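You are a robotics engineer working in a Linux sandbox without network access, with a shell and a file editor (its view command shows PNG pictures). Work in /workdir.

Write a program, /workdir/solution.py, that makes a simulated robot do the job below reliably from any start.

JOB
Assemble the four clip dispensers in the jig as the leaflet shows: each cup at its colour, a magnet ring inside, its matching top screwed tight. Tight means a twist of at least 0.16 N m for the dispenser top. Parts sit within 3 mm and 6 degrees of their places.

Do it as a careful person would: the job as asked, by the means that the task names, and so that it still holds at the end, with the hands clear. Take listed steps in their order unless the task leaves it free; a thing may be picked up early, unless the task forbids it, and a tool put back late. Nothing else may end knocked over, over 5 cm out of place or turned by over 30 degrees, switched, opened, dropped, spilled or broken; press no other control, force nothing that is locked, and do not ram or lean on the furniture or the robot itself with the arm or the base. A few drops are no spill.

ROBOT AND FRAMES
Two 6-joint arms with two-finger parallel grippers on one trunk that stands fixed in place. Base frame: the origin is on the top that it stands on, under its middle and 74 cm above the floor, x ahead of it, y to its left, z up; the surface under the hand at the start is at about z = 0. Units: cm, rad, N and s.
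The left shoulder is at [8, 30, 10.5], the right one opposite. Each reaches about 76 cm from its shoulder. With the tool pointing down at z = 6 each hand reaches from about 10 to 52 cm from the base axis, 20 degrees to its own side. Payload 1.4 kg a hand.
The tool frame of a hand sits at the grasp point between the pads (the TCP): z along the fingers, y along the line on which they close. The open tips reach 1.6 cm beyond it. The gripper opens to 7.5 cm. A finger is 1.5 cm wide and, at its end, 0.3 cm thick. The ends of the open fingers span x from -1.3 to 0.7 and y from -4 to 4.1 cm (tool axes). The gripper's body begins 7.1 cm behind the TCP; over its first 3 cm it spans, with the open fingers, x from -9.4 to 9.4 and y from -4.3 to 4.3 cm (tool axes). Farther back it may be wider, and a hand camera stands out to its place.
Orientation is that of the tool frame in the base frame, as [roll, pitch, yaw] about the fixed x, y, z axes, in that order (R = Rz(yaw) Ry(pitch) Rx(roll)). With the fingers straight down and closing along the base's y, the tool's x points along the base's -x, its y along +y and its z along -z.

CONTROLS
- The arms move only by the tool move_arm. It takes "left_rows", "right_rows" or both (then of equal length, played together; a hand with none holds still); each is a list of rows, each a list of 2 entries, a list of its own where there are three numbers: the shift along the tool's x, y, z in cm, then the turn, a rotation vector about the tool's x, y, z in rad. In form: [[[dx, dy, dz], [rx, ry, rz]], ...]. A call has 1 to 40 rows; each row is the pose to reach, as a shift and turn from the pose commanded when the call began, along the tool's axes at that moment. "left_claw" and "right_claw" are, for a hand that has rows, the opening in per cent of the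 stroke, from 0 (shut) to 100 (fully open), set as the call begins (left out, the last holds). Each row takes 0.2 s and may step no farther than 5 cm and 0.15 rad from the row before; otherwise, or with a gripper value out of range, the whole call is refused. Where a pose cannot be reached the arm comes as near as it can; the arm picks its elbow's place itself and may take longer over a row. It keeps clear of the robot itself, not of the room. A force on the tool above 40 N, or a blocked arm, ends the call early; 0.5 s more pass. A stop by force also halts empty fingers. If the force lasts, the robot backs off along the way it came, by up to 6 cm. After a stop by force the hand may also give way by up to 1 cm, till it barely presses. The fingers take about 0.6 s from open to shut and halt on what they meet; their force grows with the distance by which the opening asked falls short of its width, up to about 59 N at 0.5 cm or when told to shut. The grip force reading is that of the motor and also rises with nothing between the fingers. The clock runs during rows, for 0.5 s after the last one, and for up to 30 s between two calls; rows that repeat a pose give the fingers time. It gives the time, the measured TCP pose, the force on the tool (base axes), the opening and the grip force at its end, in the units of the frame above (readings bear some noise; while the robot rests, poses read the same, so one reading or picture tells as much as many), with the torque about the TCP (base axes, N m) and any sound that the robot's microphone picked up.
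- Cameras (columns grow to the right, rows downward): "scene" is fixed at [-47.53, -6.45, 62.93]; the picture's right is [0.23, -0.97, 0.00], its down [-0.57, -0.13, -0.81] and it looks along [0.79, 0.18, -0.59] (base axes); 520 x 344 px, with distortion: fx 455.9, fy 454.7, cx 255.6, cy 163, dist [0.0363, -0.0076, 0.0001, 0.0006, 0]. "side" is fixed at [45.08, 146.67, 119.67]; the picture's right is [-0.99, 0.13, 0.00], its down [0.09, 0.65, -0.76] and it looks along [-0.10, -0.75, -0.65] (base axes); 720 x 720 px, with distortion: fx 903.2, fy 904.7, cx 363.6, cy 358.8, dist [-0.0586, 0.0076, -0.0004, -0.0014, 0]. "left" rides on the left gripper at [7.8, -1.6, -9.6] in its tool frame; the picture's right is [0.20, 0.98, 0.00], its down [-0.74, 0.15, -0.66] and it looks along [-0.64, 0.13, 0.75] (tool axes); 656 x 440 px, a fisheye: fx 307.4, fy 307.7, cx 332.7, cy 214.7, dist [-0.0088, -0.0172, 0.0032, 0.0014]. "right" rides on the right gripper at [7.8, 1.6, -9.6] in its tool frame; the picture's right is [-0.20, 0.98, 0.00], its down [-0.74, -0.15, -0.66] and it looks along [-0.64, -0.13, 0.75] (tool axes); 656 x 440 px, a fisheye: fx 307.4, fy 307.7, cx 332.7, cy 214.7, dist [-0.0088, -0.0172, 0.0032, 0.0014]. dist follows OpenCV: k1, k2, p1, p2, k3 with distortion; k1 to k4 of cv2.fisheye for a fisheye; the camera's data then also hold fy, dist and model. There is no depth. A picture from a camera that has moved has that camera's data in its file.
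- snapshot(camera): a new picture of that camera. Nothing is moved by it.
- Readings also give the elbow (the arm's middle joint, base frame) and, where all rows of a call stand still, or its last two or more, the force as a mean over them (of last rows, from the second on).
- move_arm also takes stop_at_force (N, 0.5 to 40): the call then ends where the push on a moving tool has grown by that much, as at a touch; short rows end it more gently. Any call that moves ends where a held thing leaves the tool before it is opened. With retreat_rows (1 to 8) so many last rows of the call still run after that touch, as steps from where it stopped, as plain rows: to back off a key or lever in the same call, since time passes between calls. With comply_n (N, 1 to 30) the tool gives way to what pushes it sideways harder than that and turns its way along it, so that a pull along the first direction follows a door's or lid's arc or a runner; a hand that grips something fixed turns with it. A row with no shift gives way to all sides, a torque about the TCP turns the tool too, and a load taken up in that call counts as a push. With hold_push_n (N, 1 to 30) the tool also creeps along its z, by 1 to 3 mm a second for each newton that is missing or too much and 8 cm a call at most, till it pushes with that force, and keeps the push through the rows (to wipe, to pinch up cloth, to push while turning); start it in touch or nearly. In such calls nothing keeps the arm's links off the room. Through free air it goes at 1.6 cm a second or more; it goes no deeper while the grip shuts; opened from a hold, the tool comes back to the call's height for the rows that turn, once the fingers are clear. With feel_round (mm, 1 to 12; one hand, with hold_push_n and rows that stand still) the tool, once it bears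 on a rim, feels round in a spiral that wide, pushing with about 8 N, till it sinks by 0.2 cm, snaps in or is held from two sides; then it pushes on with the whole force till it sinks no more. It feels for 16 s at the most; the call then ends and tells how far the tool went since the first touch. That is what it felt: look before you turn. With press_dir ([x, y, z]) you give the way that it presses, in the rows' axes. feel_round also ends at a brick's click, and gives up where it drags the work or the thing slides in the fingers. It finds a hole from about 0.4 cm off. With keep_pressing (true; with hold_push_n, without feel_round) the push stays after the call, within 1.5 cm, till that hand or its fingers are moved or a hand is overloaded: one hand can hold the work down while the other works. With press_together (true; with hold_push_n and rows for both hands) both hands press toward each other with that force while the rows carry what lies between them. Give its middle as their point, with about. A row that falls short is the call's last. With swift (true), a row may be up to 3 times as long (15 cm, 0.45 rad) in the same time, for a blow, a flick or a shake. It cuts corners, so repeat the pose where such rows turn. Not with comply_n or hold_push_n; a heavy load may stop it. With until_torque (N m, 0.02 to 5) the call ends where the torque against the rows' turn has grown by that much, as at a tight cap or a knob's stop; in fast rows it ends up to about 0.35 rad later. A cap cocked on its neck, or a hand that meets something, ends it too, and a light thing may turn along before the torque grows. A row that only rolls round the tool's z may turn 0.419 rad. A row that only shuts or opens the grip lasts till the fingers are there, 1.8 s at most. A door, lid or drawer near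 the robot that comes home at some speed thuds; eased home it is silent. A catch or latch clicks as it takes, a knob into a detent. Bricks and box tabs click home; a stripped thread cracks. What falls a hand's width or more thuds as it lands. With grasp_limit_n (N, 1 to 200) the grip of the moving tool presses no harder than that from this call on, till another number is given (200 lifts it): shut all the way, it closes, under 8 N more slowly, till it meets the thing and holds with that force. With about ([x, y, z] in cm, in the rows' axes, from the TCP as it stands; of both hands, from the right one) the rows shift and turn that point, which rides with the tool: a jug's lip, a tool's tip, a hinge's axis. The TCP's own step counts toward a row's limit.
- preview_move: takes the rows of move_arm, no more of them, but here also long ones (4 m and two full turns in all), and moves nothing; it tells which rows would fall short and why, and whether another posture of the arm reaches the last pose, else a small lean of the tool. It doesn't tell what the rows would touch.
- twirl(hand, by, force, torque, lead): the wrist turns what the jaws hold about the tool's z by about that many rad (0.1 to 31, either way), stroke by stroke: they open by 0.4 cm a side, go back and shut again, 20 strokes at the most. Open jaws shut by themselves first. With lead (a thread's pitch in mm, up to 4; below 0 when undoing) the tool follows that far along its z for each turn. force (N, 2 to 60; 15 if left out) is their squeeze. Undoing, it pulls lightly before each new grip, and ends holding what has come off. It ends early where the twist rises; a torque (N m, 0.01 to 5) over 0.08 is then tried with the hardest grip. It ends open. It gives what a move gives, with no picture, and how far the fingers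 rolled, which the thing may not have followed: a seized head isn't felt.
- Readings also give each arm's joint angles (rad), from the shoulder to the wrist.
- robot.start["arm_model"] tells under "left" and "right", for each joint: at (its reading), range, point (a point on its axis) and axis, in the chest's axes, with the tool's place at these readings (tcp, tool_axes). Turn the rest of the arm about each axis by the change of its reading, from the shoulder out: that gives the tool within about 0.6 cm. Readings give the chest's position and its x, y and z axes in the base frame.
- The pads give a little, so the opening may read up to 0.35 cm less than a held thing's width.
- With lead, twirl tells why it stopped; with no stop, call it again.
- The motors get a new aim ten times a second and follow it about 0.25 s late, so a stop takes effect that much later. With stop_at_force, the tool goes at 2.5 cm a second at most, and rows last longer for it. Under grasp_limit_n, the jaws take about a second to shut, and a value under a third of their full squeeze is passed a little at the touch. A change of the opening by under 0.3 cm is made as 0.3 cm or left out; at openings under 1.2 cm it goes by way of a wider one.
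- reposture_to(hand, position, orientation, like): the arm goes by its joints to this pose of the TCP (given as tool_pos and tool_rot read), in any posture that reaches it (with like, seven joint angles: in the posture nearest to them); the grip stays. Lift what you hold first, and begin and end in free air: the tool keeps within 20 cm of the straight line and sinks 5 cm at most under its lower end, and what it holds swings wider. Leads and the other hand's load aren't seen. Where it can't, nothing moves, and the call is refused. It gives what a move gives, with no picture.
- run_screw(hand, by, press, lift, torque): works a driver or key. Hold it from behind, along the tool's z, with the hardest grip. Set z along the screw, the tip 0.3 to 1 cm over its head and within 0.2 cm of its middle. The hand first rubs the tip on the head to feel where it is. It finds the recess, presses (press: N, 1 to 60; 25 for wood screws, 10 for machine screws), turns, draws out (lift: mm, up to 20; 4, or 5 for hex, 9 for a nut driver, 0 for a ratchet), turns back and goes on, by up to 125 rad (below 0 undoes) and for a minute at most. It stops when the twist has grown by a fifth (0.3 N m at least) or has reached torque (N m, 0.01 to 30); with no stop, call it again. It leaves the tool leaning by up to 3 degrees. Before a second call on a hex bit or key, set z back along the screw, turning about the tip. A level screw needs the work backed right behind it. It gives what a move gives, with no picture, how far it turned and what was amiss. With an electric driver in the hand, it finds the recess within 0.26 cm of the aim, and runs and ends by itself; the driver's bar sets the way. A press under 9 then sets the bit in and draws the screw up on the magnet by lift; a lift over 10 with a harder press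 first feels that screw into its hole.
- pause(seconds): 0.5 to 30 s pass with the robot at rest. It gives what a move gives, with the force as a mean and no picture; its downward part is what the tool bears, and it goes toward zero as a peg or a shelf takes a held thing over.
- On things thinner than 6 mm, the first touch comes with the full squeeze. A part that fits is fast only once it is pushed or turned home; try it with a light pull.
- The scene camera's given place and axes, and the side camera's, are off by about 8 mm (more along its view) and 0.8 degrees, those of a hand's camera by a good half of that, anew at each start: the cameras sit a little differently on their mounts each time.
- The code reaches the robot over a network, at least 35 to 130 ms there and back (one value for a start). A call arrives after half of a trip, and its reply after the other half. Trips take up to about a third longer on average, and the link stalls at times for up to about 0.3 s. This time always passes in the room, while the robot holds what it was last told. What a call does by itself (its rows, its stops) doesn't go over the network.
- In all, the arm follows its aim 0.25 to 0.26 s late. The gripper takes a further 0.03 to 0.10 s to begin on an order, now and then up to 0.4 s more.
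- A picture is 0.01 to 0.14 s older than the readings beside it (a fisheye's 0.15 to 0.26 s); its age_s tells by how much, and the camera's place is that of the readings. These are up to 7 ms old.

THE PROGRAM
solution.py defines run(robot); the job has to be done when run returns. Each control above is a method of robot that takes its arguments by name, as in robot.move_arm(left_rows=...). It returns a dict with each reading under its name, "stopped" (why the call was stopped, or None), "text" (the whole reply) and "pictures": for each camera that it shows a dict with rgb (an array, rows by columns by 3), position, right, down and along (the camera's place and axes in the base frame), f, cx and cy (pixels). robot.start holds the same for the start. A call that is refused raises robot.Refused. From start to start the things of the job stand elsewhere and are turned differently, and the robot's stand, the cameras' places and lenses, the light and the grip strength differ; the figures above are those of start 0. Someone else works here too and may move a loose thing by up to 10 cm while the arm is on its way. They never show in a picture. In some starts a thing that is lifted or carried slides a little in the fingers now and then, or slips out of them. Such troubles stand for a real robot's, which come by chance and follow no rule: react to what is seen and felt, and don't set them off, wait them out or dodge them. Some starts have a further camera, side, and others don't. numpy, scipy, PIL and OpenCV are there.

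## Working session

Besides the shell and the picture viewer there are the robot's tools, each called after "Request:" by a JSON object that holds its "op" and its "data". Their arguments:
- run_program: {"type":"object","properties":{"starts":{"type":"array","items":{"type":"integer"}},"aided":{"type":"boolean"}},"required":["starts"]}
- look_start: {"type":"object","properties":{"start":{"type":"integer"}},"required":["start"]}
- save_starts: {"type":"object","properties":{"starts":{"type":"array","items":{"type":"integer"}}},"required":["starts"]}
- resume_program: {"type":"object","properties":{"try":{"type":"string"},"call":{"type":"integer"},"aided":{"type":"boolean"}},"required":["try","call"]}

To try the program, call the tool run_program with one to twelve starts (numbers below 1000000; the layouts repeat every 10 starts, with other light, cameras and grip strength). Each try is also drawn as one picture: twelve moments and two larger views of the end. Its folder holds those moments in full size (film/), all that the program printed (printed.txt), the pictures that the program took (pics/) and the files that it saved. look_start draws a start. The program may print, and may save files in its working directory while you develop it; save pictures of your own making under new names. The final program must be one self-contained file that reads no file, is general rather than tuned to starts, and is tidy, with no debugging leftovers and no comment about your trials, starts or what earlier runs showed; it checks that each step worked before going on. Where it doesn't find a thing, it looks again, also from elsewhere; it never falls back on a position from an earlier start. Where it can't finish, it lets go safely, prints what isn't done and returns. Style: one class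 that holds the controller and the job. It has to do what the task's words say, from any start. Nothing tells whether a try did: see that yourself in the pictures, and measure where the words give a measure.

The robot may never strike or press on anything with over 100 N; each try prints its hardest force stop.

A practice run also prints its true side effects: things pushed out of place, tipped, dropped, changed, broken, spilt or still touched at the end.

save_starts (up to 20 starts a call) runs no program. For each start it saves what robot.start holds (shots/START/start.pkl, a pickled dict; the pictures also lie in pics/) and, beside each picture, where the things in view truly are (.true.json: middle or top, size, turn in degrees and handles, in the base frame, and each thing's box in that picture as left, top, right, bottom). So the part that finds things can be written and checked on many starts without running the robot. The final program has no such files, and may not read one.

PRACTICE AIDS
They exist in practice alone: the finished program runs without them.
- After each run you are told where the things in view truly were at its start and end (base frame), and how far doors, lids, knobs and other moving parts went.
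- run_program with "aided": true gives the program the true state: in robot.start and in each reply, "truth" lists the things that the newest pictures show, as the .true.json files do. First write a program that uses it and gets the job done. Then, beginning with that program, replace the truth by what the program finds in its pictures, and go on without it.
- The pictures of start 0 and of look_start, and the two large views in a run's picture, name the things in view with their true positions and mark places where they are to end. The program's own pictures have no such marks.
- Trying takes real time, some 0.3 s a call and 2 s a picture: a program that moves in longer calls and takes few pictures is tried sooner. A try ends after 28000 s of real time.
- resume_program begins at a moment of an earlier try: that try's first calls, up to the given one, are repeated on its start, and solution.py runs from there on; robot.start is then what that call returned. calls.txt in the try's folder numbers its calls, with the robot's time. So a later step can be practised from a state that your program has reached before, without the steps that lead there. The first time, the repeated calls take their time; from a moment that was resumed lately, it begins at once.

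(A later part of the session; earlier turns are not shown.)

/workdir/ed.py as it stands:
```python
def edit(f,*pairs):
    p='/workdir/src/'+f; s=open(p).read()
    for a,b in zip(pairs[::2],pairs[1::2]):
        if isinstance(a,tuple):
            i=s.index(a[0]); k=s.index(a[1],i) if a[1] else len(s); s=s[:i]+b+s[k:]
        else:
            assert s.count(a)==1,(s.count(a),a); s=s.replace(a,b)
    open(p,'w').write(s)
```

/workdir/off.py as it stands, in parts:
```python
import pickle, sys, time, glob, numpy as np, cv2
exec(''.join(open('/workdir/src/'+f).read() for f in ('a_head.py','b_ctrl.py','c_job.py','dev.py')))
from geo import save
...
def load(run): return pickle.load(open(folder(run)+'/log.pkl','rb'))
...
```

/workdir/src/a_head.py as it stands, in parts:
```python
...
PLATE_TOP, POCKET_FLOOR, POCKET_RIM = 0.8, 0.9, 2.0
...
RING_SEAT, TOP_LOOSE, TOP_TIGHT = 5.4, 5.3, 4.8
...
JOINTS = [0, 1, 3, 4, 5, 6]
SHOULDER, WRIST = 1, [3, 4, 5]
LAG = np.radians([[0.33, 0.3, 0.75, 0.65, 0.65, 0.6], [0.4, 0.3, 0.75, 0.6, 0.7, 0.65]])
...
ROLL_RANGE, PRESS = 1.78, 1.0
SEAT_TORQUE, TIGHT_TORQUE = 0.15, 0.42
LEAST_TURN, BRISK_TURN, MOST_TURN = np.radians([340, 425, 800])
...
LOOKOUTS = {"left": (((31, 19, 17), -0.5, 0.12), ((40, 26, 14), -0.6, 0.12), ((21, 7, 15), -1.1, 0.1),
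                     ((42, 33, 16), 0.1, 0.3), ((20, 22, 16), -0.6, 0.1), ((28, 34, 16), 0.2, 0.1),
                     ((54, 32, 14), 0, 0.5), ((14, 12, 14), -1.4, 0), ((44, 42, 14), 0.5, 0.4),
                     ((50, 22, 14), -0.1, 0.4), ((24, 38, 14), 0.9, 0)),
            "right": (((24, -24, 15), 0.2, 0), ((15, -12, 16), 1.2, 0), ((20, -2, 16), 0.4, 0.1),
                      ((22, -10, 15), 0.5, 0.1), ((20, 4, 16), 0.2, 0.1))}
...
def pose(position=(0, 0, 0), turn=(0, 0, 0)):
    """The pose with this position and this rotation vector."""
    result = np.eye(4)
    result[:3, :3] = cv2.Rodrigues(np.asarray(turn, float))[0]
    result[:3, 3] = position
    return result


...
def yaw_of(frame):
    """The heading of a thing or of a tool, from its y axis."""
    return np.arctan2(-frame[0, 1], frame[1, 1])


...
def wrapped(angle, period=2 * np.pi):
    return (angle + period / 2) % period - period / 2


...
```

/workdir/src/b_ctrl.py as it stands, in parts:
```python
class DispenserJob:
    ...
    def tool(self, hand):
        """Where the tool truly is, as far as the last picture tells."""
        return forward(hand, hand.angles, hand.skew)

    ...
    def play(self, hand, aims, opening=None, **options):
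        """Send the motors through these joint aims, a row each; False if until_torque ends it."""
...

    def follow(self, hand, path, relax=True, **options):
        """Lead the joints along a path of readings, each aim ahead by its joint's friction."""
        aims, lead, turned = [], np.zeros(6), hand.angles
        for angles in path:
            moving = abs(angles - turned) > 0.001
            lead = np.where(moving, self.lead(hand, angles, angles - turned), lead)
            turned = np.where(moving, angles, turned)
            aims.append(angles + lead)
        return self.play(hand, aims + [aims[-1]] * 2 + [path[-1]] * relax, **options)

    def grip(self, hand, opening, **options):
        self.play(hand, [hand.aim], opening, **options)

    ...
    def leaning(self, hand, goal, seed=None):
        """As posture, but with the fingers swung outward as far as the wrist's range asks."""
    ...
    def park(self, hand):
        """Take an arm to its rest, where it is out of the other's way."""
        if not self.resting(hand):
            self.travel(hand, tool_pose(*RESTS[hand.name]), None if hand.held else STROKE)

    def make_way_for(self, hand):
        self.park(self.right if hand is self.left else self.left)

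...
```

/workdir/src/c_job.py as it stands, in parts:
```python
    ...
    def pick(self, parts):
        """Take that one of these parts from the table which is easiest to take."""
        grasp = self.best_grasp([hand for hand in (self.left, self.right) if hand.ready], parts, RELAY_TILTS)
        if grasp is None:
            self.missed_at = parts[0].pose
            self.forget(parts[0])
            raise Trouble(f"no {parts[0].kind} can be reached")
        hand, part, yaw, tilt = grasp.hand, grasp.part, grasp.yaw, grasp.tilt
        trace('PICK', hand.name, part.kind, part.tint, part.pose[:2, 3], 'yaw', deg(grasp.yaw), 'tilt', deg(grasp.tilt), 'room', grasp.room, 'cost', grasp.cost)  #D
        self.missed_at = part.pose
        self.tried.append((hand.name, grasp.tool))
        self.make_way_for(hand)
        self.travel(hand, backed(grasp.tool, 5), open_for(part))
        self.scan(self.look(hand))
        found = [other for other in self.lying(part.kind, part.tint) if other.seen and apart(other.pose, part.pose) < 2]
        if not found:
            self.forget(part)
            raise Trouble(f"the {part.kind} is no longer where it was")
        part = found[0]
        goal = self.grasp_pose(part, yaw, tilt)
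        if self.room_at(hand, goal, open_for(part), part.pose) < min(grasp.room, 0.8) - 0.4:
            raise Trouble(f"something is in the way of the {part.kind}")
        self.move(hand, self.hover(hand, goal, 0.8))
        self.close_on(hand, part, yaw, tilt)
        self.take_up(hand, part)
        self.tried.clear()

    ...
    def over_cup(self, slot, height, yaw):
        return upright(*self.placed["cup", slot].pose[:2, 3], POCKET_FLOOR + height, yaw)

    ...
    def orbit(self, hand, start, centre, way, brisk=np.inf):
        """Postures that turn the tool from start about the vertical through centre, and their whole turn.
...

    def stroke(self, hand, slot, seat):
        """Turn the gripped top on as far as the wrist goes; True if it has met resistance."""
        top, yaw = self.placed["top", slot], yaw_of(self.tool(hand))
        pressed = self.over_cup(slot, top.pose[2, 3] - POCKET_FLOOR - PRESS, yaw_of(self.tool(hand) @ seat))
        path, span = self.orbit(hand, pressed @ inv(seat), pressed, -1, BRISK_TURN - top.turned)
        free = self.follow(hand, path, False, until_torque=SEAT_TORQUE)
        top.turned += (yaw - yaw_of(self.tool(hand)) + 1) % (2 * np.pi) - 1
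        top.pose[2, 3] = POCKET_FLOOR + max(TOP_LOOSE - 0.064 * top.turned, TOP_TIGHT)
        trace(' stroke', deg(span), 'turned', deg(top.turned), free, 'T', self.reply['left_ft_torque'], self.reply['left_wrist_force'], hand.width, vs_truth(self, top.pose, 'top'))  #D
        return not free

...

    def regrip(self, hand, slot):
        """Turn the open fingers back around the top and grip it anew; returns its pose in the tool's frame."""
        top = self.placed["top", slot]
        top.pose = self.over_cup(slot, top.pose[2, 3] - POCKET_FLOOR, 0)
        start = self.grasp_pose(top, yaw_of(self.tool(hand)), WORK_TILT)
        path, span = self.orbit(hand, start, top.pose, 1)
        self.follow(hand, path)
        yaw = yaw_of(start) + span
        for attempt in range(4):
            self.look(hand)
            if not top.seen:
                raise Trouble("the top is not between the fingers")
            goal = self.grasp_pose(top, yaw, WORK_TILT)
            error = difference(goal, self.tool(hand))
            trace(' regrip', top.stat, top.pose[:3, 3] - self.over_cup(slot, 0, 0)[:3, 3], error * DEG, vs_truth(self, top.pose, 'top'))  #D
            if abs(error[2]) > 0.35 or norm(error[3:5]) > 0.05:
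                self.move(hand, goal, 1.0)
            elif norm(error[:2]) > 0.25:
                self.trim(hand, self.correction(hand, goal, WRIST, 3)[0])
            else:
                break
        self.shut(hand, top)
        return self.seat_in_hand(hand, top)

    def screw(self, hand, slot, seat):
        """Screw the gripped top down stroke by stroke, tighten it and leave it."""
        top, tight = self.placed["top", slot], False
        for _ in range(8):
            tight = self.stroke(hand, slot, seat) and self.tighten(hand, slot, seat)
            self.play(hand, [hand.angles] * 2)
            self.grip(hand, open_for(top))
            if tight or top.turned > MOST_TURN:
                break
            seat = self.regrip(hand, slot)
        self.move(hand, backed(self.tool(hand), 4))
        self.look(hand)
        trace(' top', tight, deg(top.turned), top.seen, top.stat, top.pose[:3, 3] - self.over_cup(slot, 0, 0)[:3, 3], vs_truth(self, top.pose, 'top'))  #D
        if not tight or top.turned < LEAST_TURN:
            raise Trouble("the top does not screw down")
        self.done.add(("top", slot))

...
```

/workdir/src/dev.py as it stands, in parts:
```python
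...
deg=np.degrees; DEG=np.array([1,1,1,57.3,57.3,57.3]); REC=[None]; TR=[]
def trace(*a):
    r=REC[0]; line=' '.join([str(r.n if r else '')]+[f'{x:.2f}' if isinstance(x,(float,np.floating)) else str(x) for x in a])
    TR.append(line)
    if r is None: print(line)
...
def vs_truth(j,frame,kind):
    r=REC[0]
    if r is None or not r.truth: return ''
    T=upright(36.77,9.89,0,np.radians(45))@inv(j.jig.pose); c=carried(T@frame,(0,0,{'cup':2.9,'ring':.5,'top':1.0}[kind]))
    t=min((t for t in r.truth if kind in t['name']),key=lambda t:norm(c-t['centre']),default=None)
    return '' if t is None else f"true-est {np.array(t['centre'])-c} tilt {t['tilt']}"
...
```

```bash
cd /workdir && cp -r src src_ctx5 && cat > /tmp/e1.py <<'EOF'
from ed import edit
edit('b_ctrl.py',
('    def follow(self, hand, path','    def grip('),
'''    def aims_along(self, hand, path):
        """Aims that lead the joints along a path of readings, each ahead by its joint's friction."""
        aims, lead, turned = [], np.zeros(6), hand.angles
        for angles in path:
            moving = abs(angles - turned) > 0.001
            lead = np.where(moving, self.lead(hand, angles, angles - turned), lead)
            turned = np.where(moving, angles, turned)
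            aims.append(angles + lead)
        return aims + [aims[-1]] * 2

    def follow(self, hand, path, relax=True, **options):
        self.play(hand, self.aims_along(hand, path) + [path[-1]] * relax, **options)

''',
'''        self.make_way_for(hand)
        for lookout in LOOKOUTS["right"]:''','''        self.make_way_for(hand)
        self.park(hand)
        for lookout in LOOKOUTS["right"]:''')
edit('a_head.py','SHOULDER, WRIST = 1, [3, 4, 5]','SHOULDER, WRIST, ROLL = 1, [3, 4, 5], np.eye(6)[5]')
edit('c_job.py',
('    def stroke(self','    def regrip('),
'''    def twist(self, hand):
        """The torque with which the gripped top resists being screwed on."""
        return self.reply[hand.name + "_ft_torque"][2]

    def stroke(self, hand, slot, seat):
        """Turn the gripped top on as far as the wrist goes; True if it has met resistance."""
        top = self.placed["top", slot]
        pressed = self.over_cup(slot, top.pose[2, 3] - POCKET_FLOOR - PRESS, yaw_of(self.tool(hand) @ seat))
        aims = self.aims_along(hand, self.orbit(hand, pressed @ inv(seat), pressed, -1, BRISK_TURN - top.turned)[0])
        for first in range(0, len(aims), 10):
            # The torque stop watches the turn of a call's first row, so that row is a plain roll.
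            free = self.play(hand, [hand.aim - 0.015 * ROLL] + aims[first:first + 10], until_torque=SEAT_TORQUE)
            trace('  wind', deg(hand.angles[5]), free, 'T', self.reply['left_ft_torque'], -self.tool(hand)[:3, 2] @ self.reply['left_ft_torque'], self.reply['left_wrist_force'], hand.width)  #D
            if not free or self.twist(hand) > 2 * SEAT_TORQUE:
                return True
        return False

    def tighten(self, hand, slot, seat):
        """Wind the command on beyond the seated top; True once the twist is well above what is asked."""
        here = self.tool(hand) @ seat
        for turn in np.arange(0.07, 0.25, 0.02):
            goal = self.over_cup(slot, here[2, 3] - POCKET_FLOOR - PRESS / 2, yaw_of(here) - turn)
            angles = self.leaning(hand, goal @ inv(seat), hand.angles)
            if angles is None:
                break
            self.play(hand, [(hand.aim + angles) / 2, angles, angles])
            trace(' tighten', deg(turn), deg(wrapped(yaw_of(here) - yaw_of(self.tool(hand) @ seat))), self.reply['left_ft_torque'], -self.tool(hand)[:3, 2] @ self.reply['left_ft_torque'], self.reply.get('sound'))  #D
            if self.twist(hand) > TIGHT_TORQUE:
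                return True
        return False

''',
'''            tight = self.stroke(hand, slot, seat) and self.tighten(hand, slot, seat)
''','''            yaw = yaw_of(self.tool(hand))
            tight = self.stroke(hand, slot, seat) and self.tighten(hand, slot, seat)
            top.turned += (yaw - yaw_of(self.tool(hand)) + 1) % (2 * np.pi) - 1
            top.pose[2, 3] = POCKET_FLOOR + max(TOP_LOOSE - 0.064 * top.turned, TOP_TIGHT)
            trace(' stroke turned', deg(top.turned), tight, hand.width, vs_truth(self, top.pose, 'top'))  #D
''')
EOF
PYTHONPATH=. python3 /tmp/e1.py && ./mk full; cat summ.py; grep -n "tighten\| stroke" runs/022_start6/trace.txt | head -30
```

```text
import sys,glob,re,collections
for f in sorted(glob.glob(f'/workdir/runs/{sys.argv[1]}_*/trace.txt')):
    L=open(f).read().split('\n'); T=[]
    for l in L:
        if ' TROUBLE ' in l:
            n,_,m=l.split(' ',2); m=m.replace('the ','')[:60]
            if T and T[-1][1]==m: T[-1][2]+=1
            else: T.append([n,m,1])
    end=[l for l in L if ' END ' in l or 'Error' in l]; real=[l for l in L if ' real ' in l]
    print(f.split('/')[-2],(end[-1][:90] if end else 'NO END'),re.sub(r'\.\d+','',real[-1]) if real else '','picks',sum(' PICK ' in l for l in L),'reloc',sum('relocate' in l for l in L))
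    if T: print('    ','; '.join(f"{n} {m}"+(f' x{c}' if c>1 else '') for n,m,c in T[:9]))
430:250  stroke 116.88 turned 116.75 True T [0.01, 0.08, 0.08] [3.3, 0.4, 2.9] 4.62 true-est [0.03 0.12 0.13] tilt 1
434:258  stroke 206.26 turned 322.59 True T [-0.03, 0.04, 0.03] [2.4, -0.3, 3.0] 4.62 true-est [-0.06  0.03  0.26] tilt 0
439:267  stroke 206.26 turned 458.94 False T [0.01, -0.06, 0.02] [0.2, 0.5, 0.7] 4.58 true-est [0.15 0.02 0.2 ] tilt 0
440:268  tighten 4.01 1.15 [-0.02, -0.04, 0.29] None
441:269  tighten 5.16 2.01 [-0.04, -0.08, 0.35] None
442:270  tighten 6.30 3.16 [0.01, -0.07, 0.35] None
443:271  tighten 7.45 4.26 [0.01, -0.09, 0.35] None
444:272  tighten 8.59 5.06 [0.01, -0.06, 0.37] None
445:273  tighten 9.74 6.96 [-0.02, -0.11, 0.29] None
446:274  tighten 10.89 7.98 [0.0, -0.03, 0.3] None
447:275  tighten 12.03 9.69 [-0.01, 0.02, 0.2] None
448:276  tighten 13.18 10.43 [-0.02, -0.1, 0.28] None
453:283  stroke 206.26 turned 463.85 False T [0.05, -0.05, 0.04] [1.0, 0.7, 1.8] 4.51 true-est [0.01 0.09 0.  ] tilt 0
454:284  tighten 4.01 0.52 [0.04, 0.02, 0.54] None
493:306  stroke 130.63 turned 130.31 True T [0.01, 0.16, 0.06] [1.5, -0.5, 5.1] 4.58 true-est [-0.05  0.05  0.25] tilt 1
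498:314  stroke 206.26 turned 336.30 True T [0.0, 0.09, 0.01] [1.4, -0.2, 3.0] 4.58 true-est [ 0.09 -0.03  0.28] tilt 0
504:323  stroke 206.26 turned 468.20 False T [0.0, 0.01, 0.04] [-0.4, 1.0, 0.8] 4.48 true-est [ 0.1  -0.01  0.1 ] tilt 0
505:324  tighten 4.01 0.45 [0.0, -0.02, 0.46] None
553:354  stroke 144.39 turned 11.62 False T [0.08, -0.01, 0.01] [-0.2, 0.4, 1.3] 4.55 true-est [ 0.01 -0.07  0.01] tilt 1
554:355  tighten 4.01 2.57 [0.05, 0.0, 0.03] None
555:356  tighten 5.16 4.01 [0.03, -0.02, 0.05] None
556:357  tighten 6.30 4.93 [0.0, -0.01, 0.04] None
557:358  tighten 7.45 6.31 [0.0, 0.01, 0.04] None
558:359  tighten 8.59 7.22 [0.02, 0.08, 0.04] None
559:360  tighten 9.74 8.37 [-0.03, 0.02, 0.01] None
560:361  tighten 10.89 9.51 [0.03, -0.01, 0.08] None
561:362  tighten 12.03 10.83 [0.05, 0.03, 0.03] None
562:363  tighten 13.18 11.69 [0.0, 0.0, 0.01] None
567:370  stroke 206.26 turned 217.71 True T [-0.06, 0.13, 0.04] [0.9, -1.5, 2.7] 4.48 true-est [0.02 0.06 0.24] tilt 0
572:378  stroke 206.26 turned 423.71 True T [-0.01, 0.16, 0.04] [1.0, -2.4, 4.4] 4.51 true-est [0.01 0.08 0.27] tilt 0
```

```bash
cd /workdir && python3 - <<'EOF'
import pickle,numpy as np
L=pickle.load(open('runs/022_start6/log.pkl','rb'))
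for n in list(range(263,286)):
    name,kw,d=L[n]
    print(n,name,len(kw.get('left_rows',[])),kw.get('left_claw'),kw.get('grasp_limit_n'),d.get('left_gripper_width'),d.get('left_gripper_force'),d.get('left_ft_torque'),d.get('left_wrist_force'),np.round(np.degrees(d['left_joint angles'][6]),1),d.get('stopped'))
EOF
sed -n 425,456p runs/022_start6/trace.txt | cut -c1-170
```

```text
247  line_up 3 miss [-0.03 -0.06 -0.    0.53 -0.61 -0.02] h 0.76 rest tilt 1.01 [ 0.    1.22  0.   -0.01 -0.22  0.01]
249   load 51 0.94 [-0.04 -0.    0.02  0.06 -1.69 -0.01] 1
249   look 87/1.00 cg19/0.50 rb24/1.00 [-0.08 -0.1   0.04 -0.28 -0.16 -0.18]
249      held [-0.25  0.04  2.02] true-est [ 0.12  0.04 -0.07] tilt 1
249  load at [40.27 13.62  6.27] 0.59 [-3.0, 1.1, 4.3]
250  stroke 116.88 turned 116.75 True T [0.01, 0.08, 0.08] [3.3, 0.4, 2.9] 4.62 true-est [0.03 0.12 0.13] tilt 1
255   look 49/0.61 cg23/0.61 rb18/0.75 tb61/0.90 [ 0.06  0.08 -0.14 -0.48  0.3   0.42]
255  regrip 61/0.90 [-0.01 -0.01  5.21] [-0.01 -0.07  0.18  0.41 -0.44 -0.53] true-est [-0.06  0.03 -0.01] tilt 0
256  closed 4.62 34.50
258  stroke 206.26 turned 322.59 True T [-0.03, 0.04, 0.03] [2.4, -0.3, 3.0] 4.62 true-est [-0.06  0.03  0.26] tilt 0
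263   look 30/0.38 cg23/0.61 rb19/0.83 tb61/0.90 [-0.13 -0.01 -0.09  0.3  -0.25 -0.09]
263  regrip 61/0.90 [-0.12 -0.    4.96] [ 0.13  0.    0.02 -0.34  0.15  0.03] true-est [0.15 0.02 0.04] tilt 0
264  closed 4.58 33.90
266 STOP stopped in row 5 (left hand): the torque grew by the amount asked; the commanded pose is now the measured one | t: 514.9 left_tool_pos: [40.06, 13.68, 7.66] left
267  stroke 206.26 turned 458.94 False T [0.01, -0.06, 0.02] [0.2, 0.5, 0.7] 4.58 true-est [0.15 0.02 0.2 ] tilt 0
268  tighten 4.01 1.15 [-0.02, -0.04, 0.29] None
269  tighten 5.16 2.01 [-0.04, -0.08, 0.35] None
270  tighten 6.30 3.16 [0.01, -0.07, 0.35] None
271  tighten 7.45 4.26 [0.01, -0.09, 0.35] None
272  tighten 8.59 5.06 [0.01, -0.06, 0.37] None
273  tighten 9.74 6.96 [-0.02, -0.11, 0.29] None
274  tighten 10.89 7.98 [0.0, -0.03, 0.3] None
275  tighten 12.03 9.69 [-0.01, 0.02, 0.2] None
276  tighten 13.18 10.43 [-0.02, -0.1, 0.28] None
280   look 36/0.47 cg23/0.61 rb19/0.79 tb62/0.93 [ 0.08 -0.06  0.1  -0.02 -0.11 -0.17]
280  regrip 62/0.93 [-0.08 -0.07  4.84] [-0.12 -0.04 -0.11 -0.02 -0.11  0.29] true-est [ 0.01  0.09 -0.04] tilt 0
281  closed 4.51 34.50
282 STOP stopped in row 12 (left hand): the torque grew by the amount asked; the commanded pose is now the measured one | t: 541.7 left_tool_pos: [39.84, 13.18, 7.69] lef
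283  stroke 206.26 turned 463.85 False T [0.05, -0.05, 0.04] [1.0, 0.7, 1.8] 4.51 true-est [0.01 0.09 0.  ] tilt 0
284  tighten 4.01 0.52 [0.04, 0.02, 0.54] None
288 relocate 62 0.52 [-0.01  0.01  0.   -0.05 -0.03  0.01] [80, 103, 134, 169, 193, 193, 193, 193]
288   look 62/0.52 cg20/0.59 rb26/1.00 tb66/0.99 [-0.03  0.05 -0.03  0.22  0.1   0.2 ]Traceback (most recent call last):
  File "<stdin>", line 5, in <module>
KeyError: 'left_joint angles'
```

```bash
cd /workdir && python3 - <<'EOF'
import pickle,numpy as np
L=pickle.load(open('runs/022_start6/log.pkl','rb'))
for n in list(range(264,286)):
    name,kw,d=L[n]
    if name=='snapshot': continue
    print(n,name[:4],len(kw.get('left_rows',[])),kw.get('left_claw'),kw.get('grasp_limit_n'),d.get('left_gripper_width'),d.get('left_gripper_force'),d.get('left_ft_torque'),d.get('left_wrist_force'),np.round(np.degrees(d['left_joint angles']),1)[[0,1,3,4,5,6]])
EOF
```

```text
264 move 1 0.0 40 4.58 33.9 [0.02, -0.01, 0.04] [1.1, -0.6, 0.3] [ 23.3  25.8  82.7  75.8  97.2 101.8]
265 move 40 None None 4.58 34.4 [0.01, -0.14, 0.05] [1.3, -1.4, 3.4] [ 27.2  29.2  78.   68.9  87.  -24.6]
266 move 39 None None 4.58 33.9 [0.01, -0.08, -0.03] [0.4, 0.1, 2.4] [ 27.4  29.1  78.3  69.1  86.4 -31. ]
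267 repo 0 None None 4.58 33.8 [0.01, -0.06, 0.02] [0.2, 0.5, 0.7] [ 27.4  29.1  78.2  69.1  86.4 -30.9]
268 move 3 None None 4.58 34.2 [-0.02, -0.04, 0.29] [0.4, -1.8, 4.0] [ 27.4  29.1  78.3  69.1  86.2 -32. ]
269 move 3 None None 4.58 33.4 [-0.04, -0.08, 0.35] [1.3, -1.0, 4.5] [ 27.5  29.   78.4  69.1  86.  -32.8]
270 move 3 None None 4.58 33.7 [0.01, -0.07, 0.35] [-0.7, -1.1, 4.4] [ 27.5  29.   78.4  69.1  85.8 -33.9]
271 move 3 None None 4.58 32.7 [0.01, -0.09, 0.35] [0.3, -1.6, 4.6] [ 27.5  29.   78.5  69.1  85.5 -35. ]
272 move 3 None None 4.58 32.7 [0.01, -0.06, 0.37] [1.0, -1.6, 3.6] [ 27.5  29.   78.5  69.1  85.4 -35.8]
273 move 3 None None 4.55 32.2 [-0.02, -0.11, 0.29] [0.5, -1.9, 3.7] [ 27.5  29.   78.5  69.3  85.  -37.7]
274 move 3 None None 4.55 30.7 [0.0, -0.03, 0.3] [0.1, -1.4, 3.6] [ 27.6  29.   78.5  69.4  85.  -38.6]
275 move 3 None None 4.51 35.1 [-0.01, 0.02, 0.2] [1.3, -1.0, 3.6] [ 27.7  29.   78.6  69.5  84.9 -40.3]
276 move 3 None None 4.51 33.9 [-0.02, -0.1, 0.28] [-0.1, -1.7, 4.3] [ 27.7  29.   78.6  69.5  84.9 -41. ]
277 move 2 None None 4.51 34.2 [-0.03, -0.06, 0.1] [-1.3, 0.1, 0.6] [ 27.7  29.   78.5  69.6  84.8 -40.9]
278 move 1 85.86666666666666 None 6.4 0.1 [-0.01, -0.01, 0.03] [-0.7, -0.2, -0.5] [ 27.6  29.   78.5  69.6  84.8 -40.9]
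279 move 36 None None 6.4 0.1 [0.03, -0.01, 0.01] [0.8, -0.1, 0.1] [22.9 26.5 81.8 76.  96.8 99. ]
281 move 1 0.0 40 4.51 34.5 [0.01, -0.01, 0.03] [-0.7, -0.4, -0.2] [22.9 26.5 81.8 76.  96.9 99. ]
282 move 40 None None 4.51 34.9 [0.03, -0.05, 0.03] [-0.1, -0.2, 2.6] [22.6 26.1 82.5 74.5 96.3 93.6]
283 repo 0 None None 4.51 34.8 [0.05, -0.05, 0.04] [1.0, 0.7, 1.8] [22.6 26.1 82.5 74.6 96.2 93.7]
284 move 3 None None 4.51 34.9 [0.04, 0.02, 0.54] [-0.5, -0.9, 2.0] [22.7 26.1 82.4 74.5 96.3 93.3]
285 move 2 None None 4.51 35.3 [0.06, 0.01, 0.12] [-0.9, -0.7, -0.4] [22.7 26.1 82.4 74.6 96.2 93.5]
```

```bash
cd /workdir && cat > /tmp/e1.py <<'EOF'
from ed import edit
edit('c_job.py',
'''        for turn in np.arange(0.07, 0.25, 0.02):''','''        for turn in np.arange(0.07, 0.45, 0.025):''',
'''            if angles is None:
                break
            self.play(hand, [(hand.aim + angles) / 2''','''            if angles is None or -angles[5] > ROLL_RANGE + 0.2 or (turn > 0.15 and self.twist(hand) < 0.1):
                break
            self.play(hand, [(hand.aim + angles) / 2''')
EOF
PYTHONPATH=. python3 /tmp/e1.py && ./mk full
```

```text
(no output)
```

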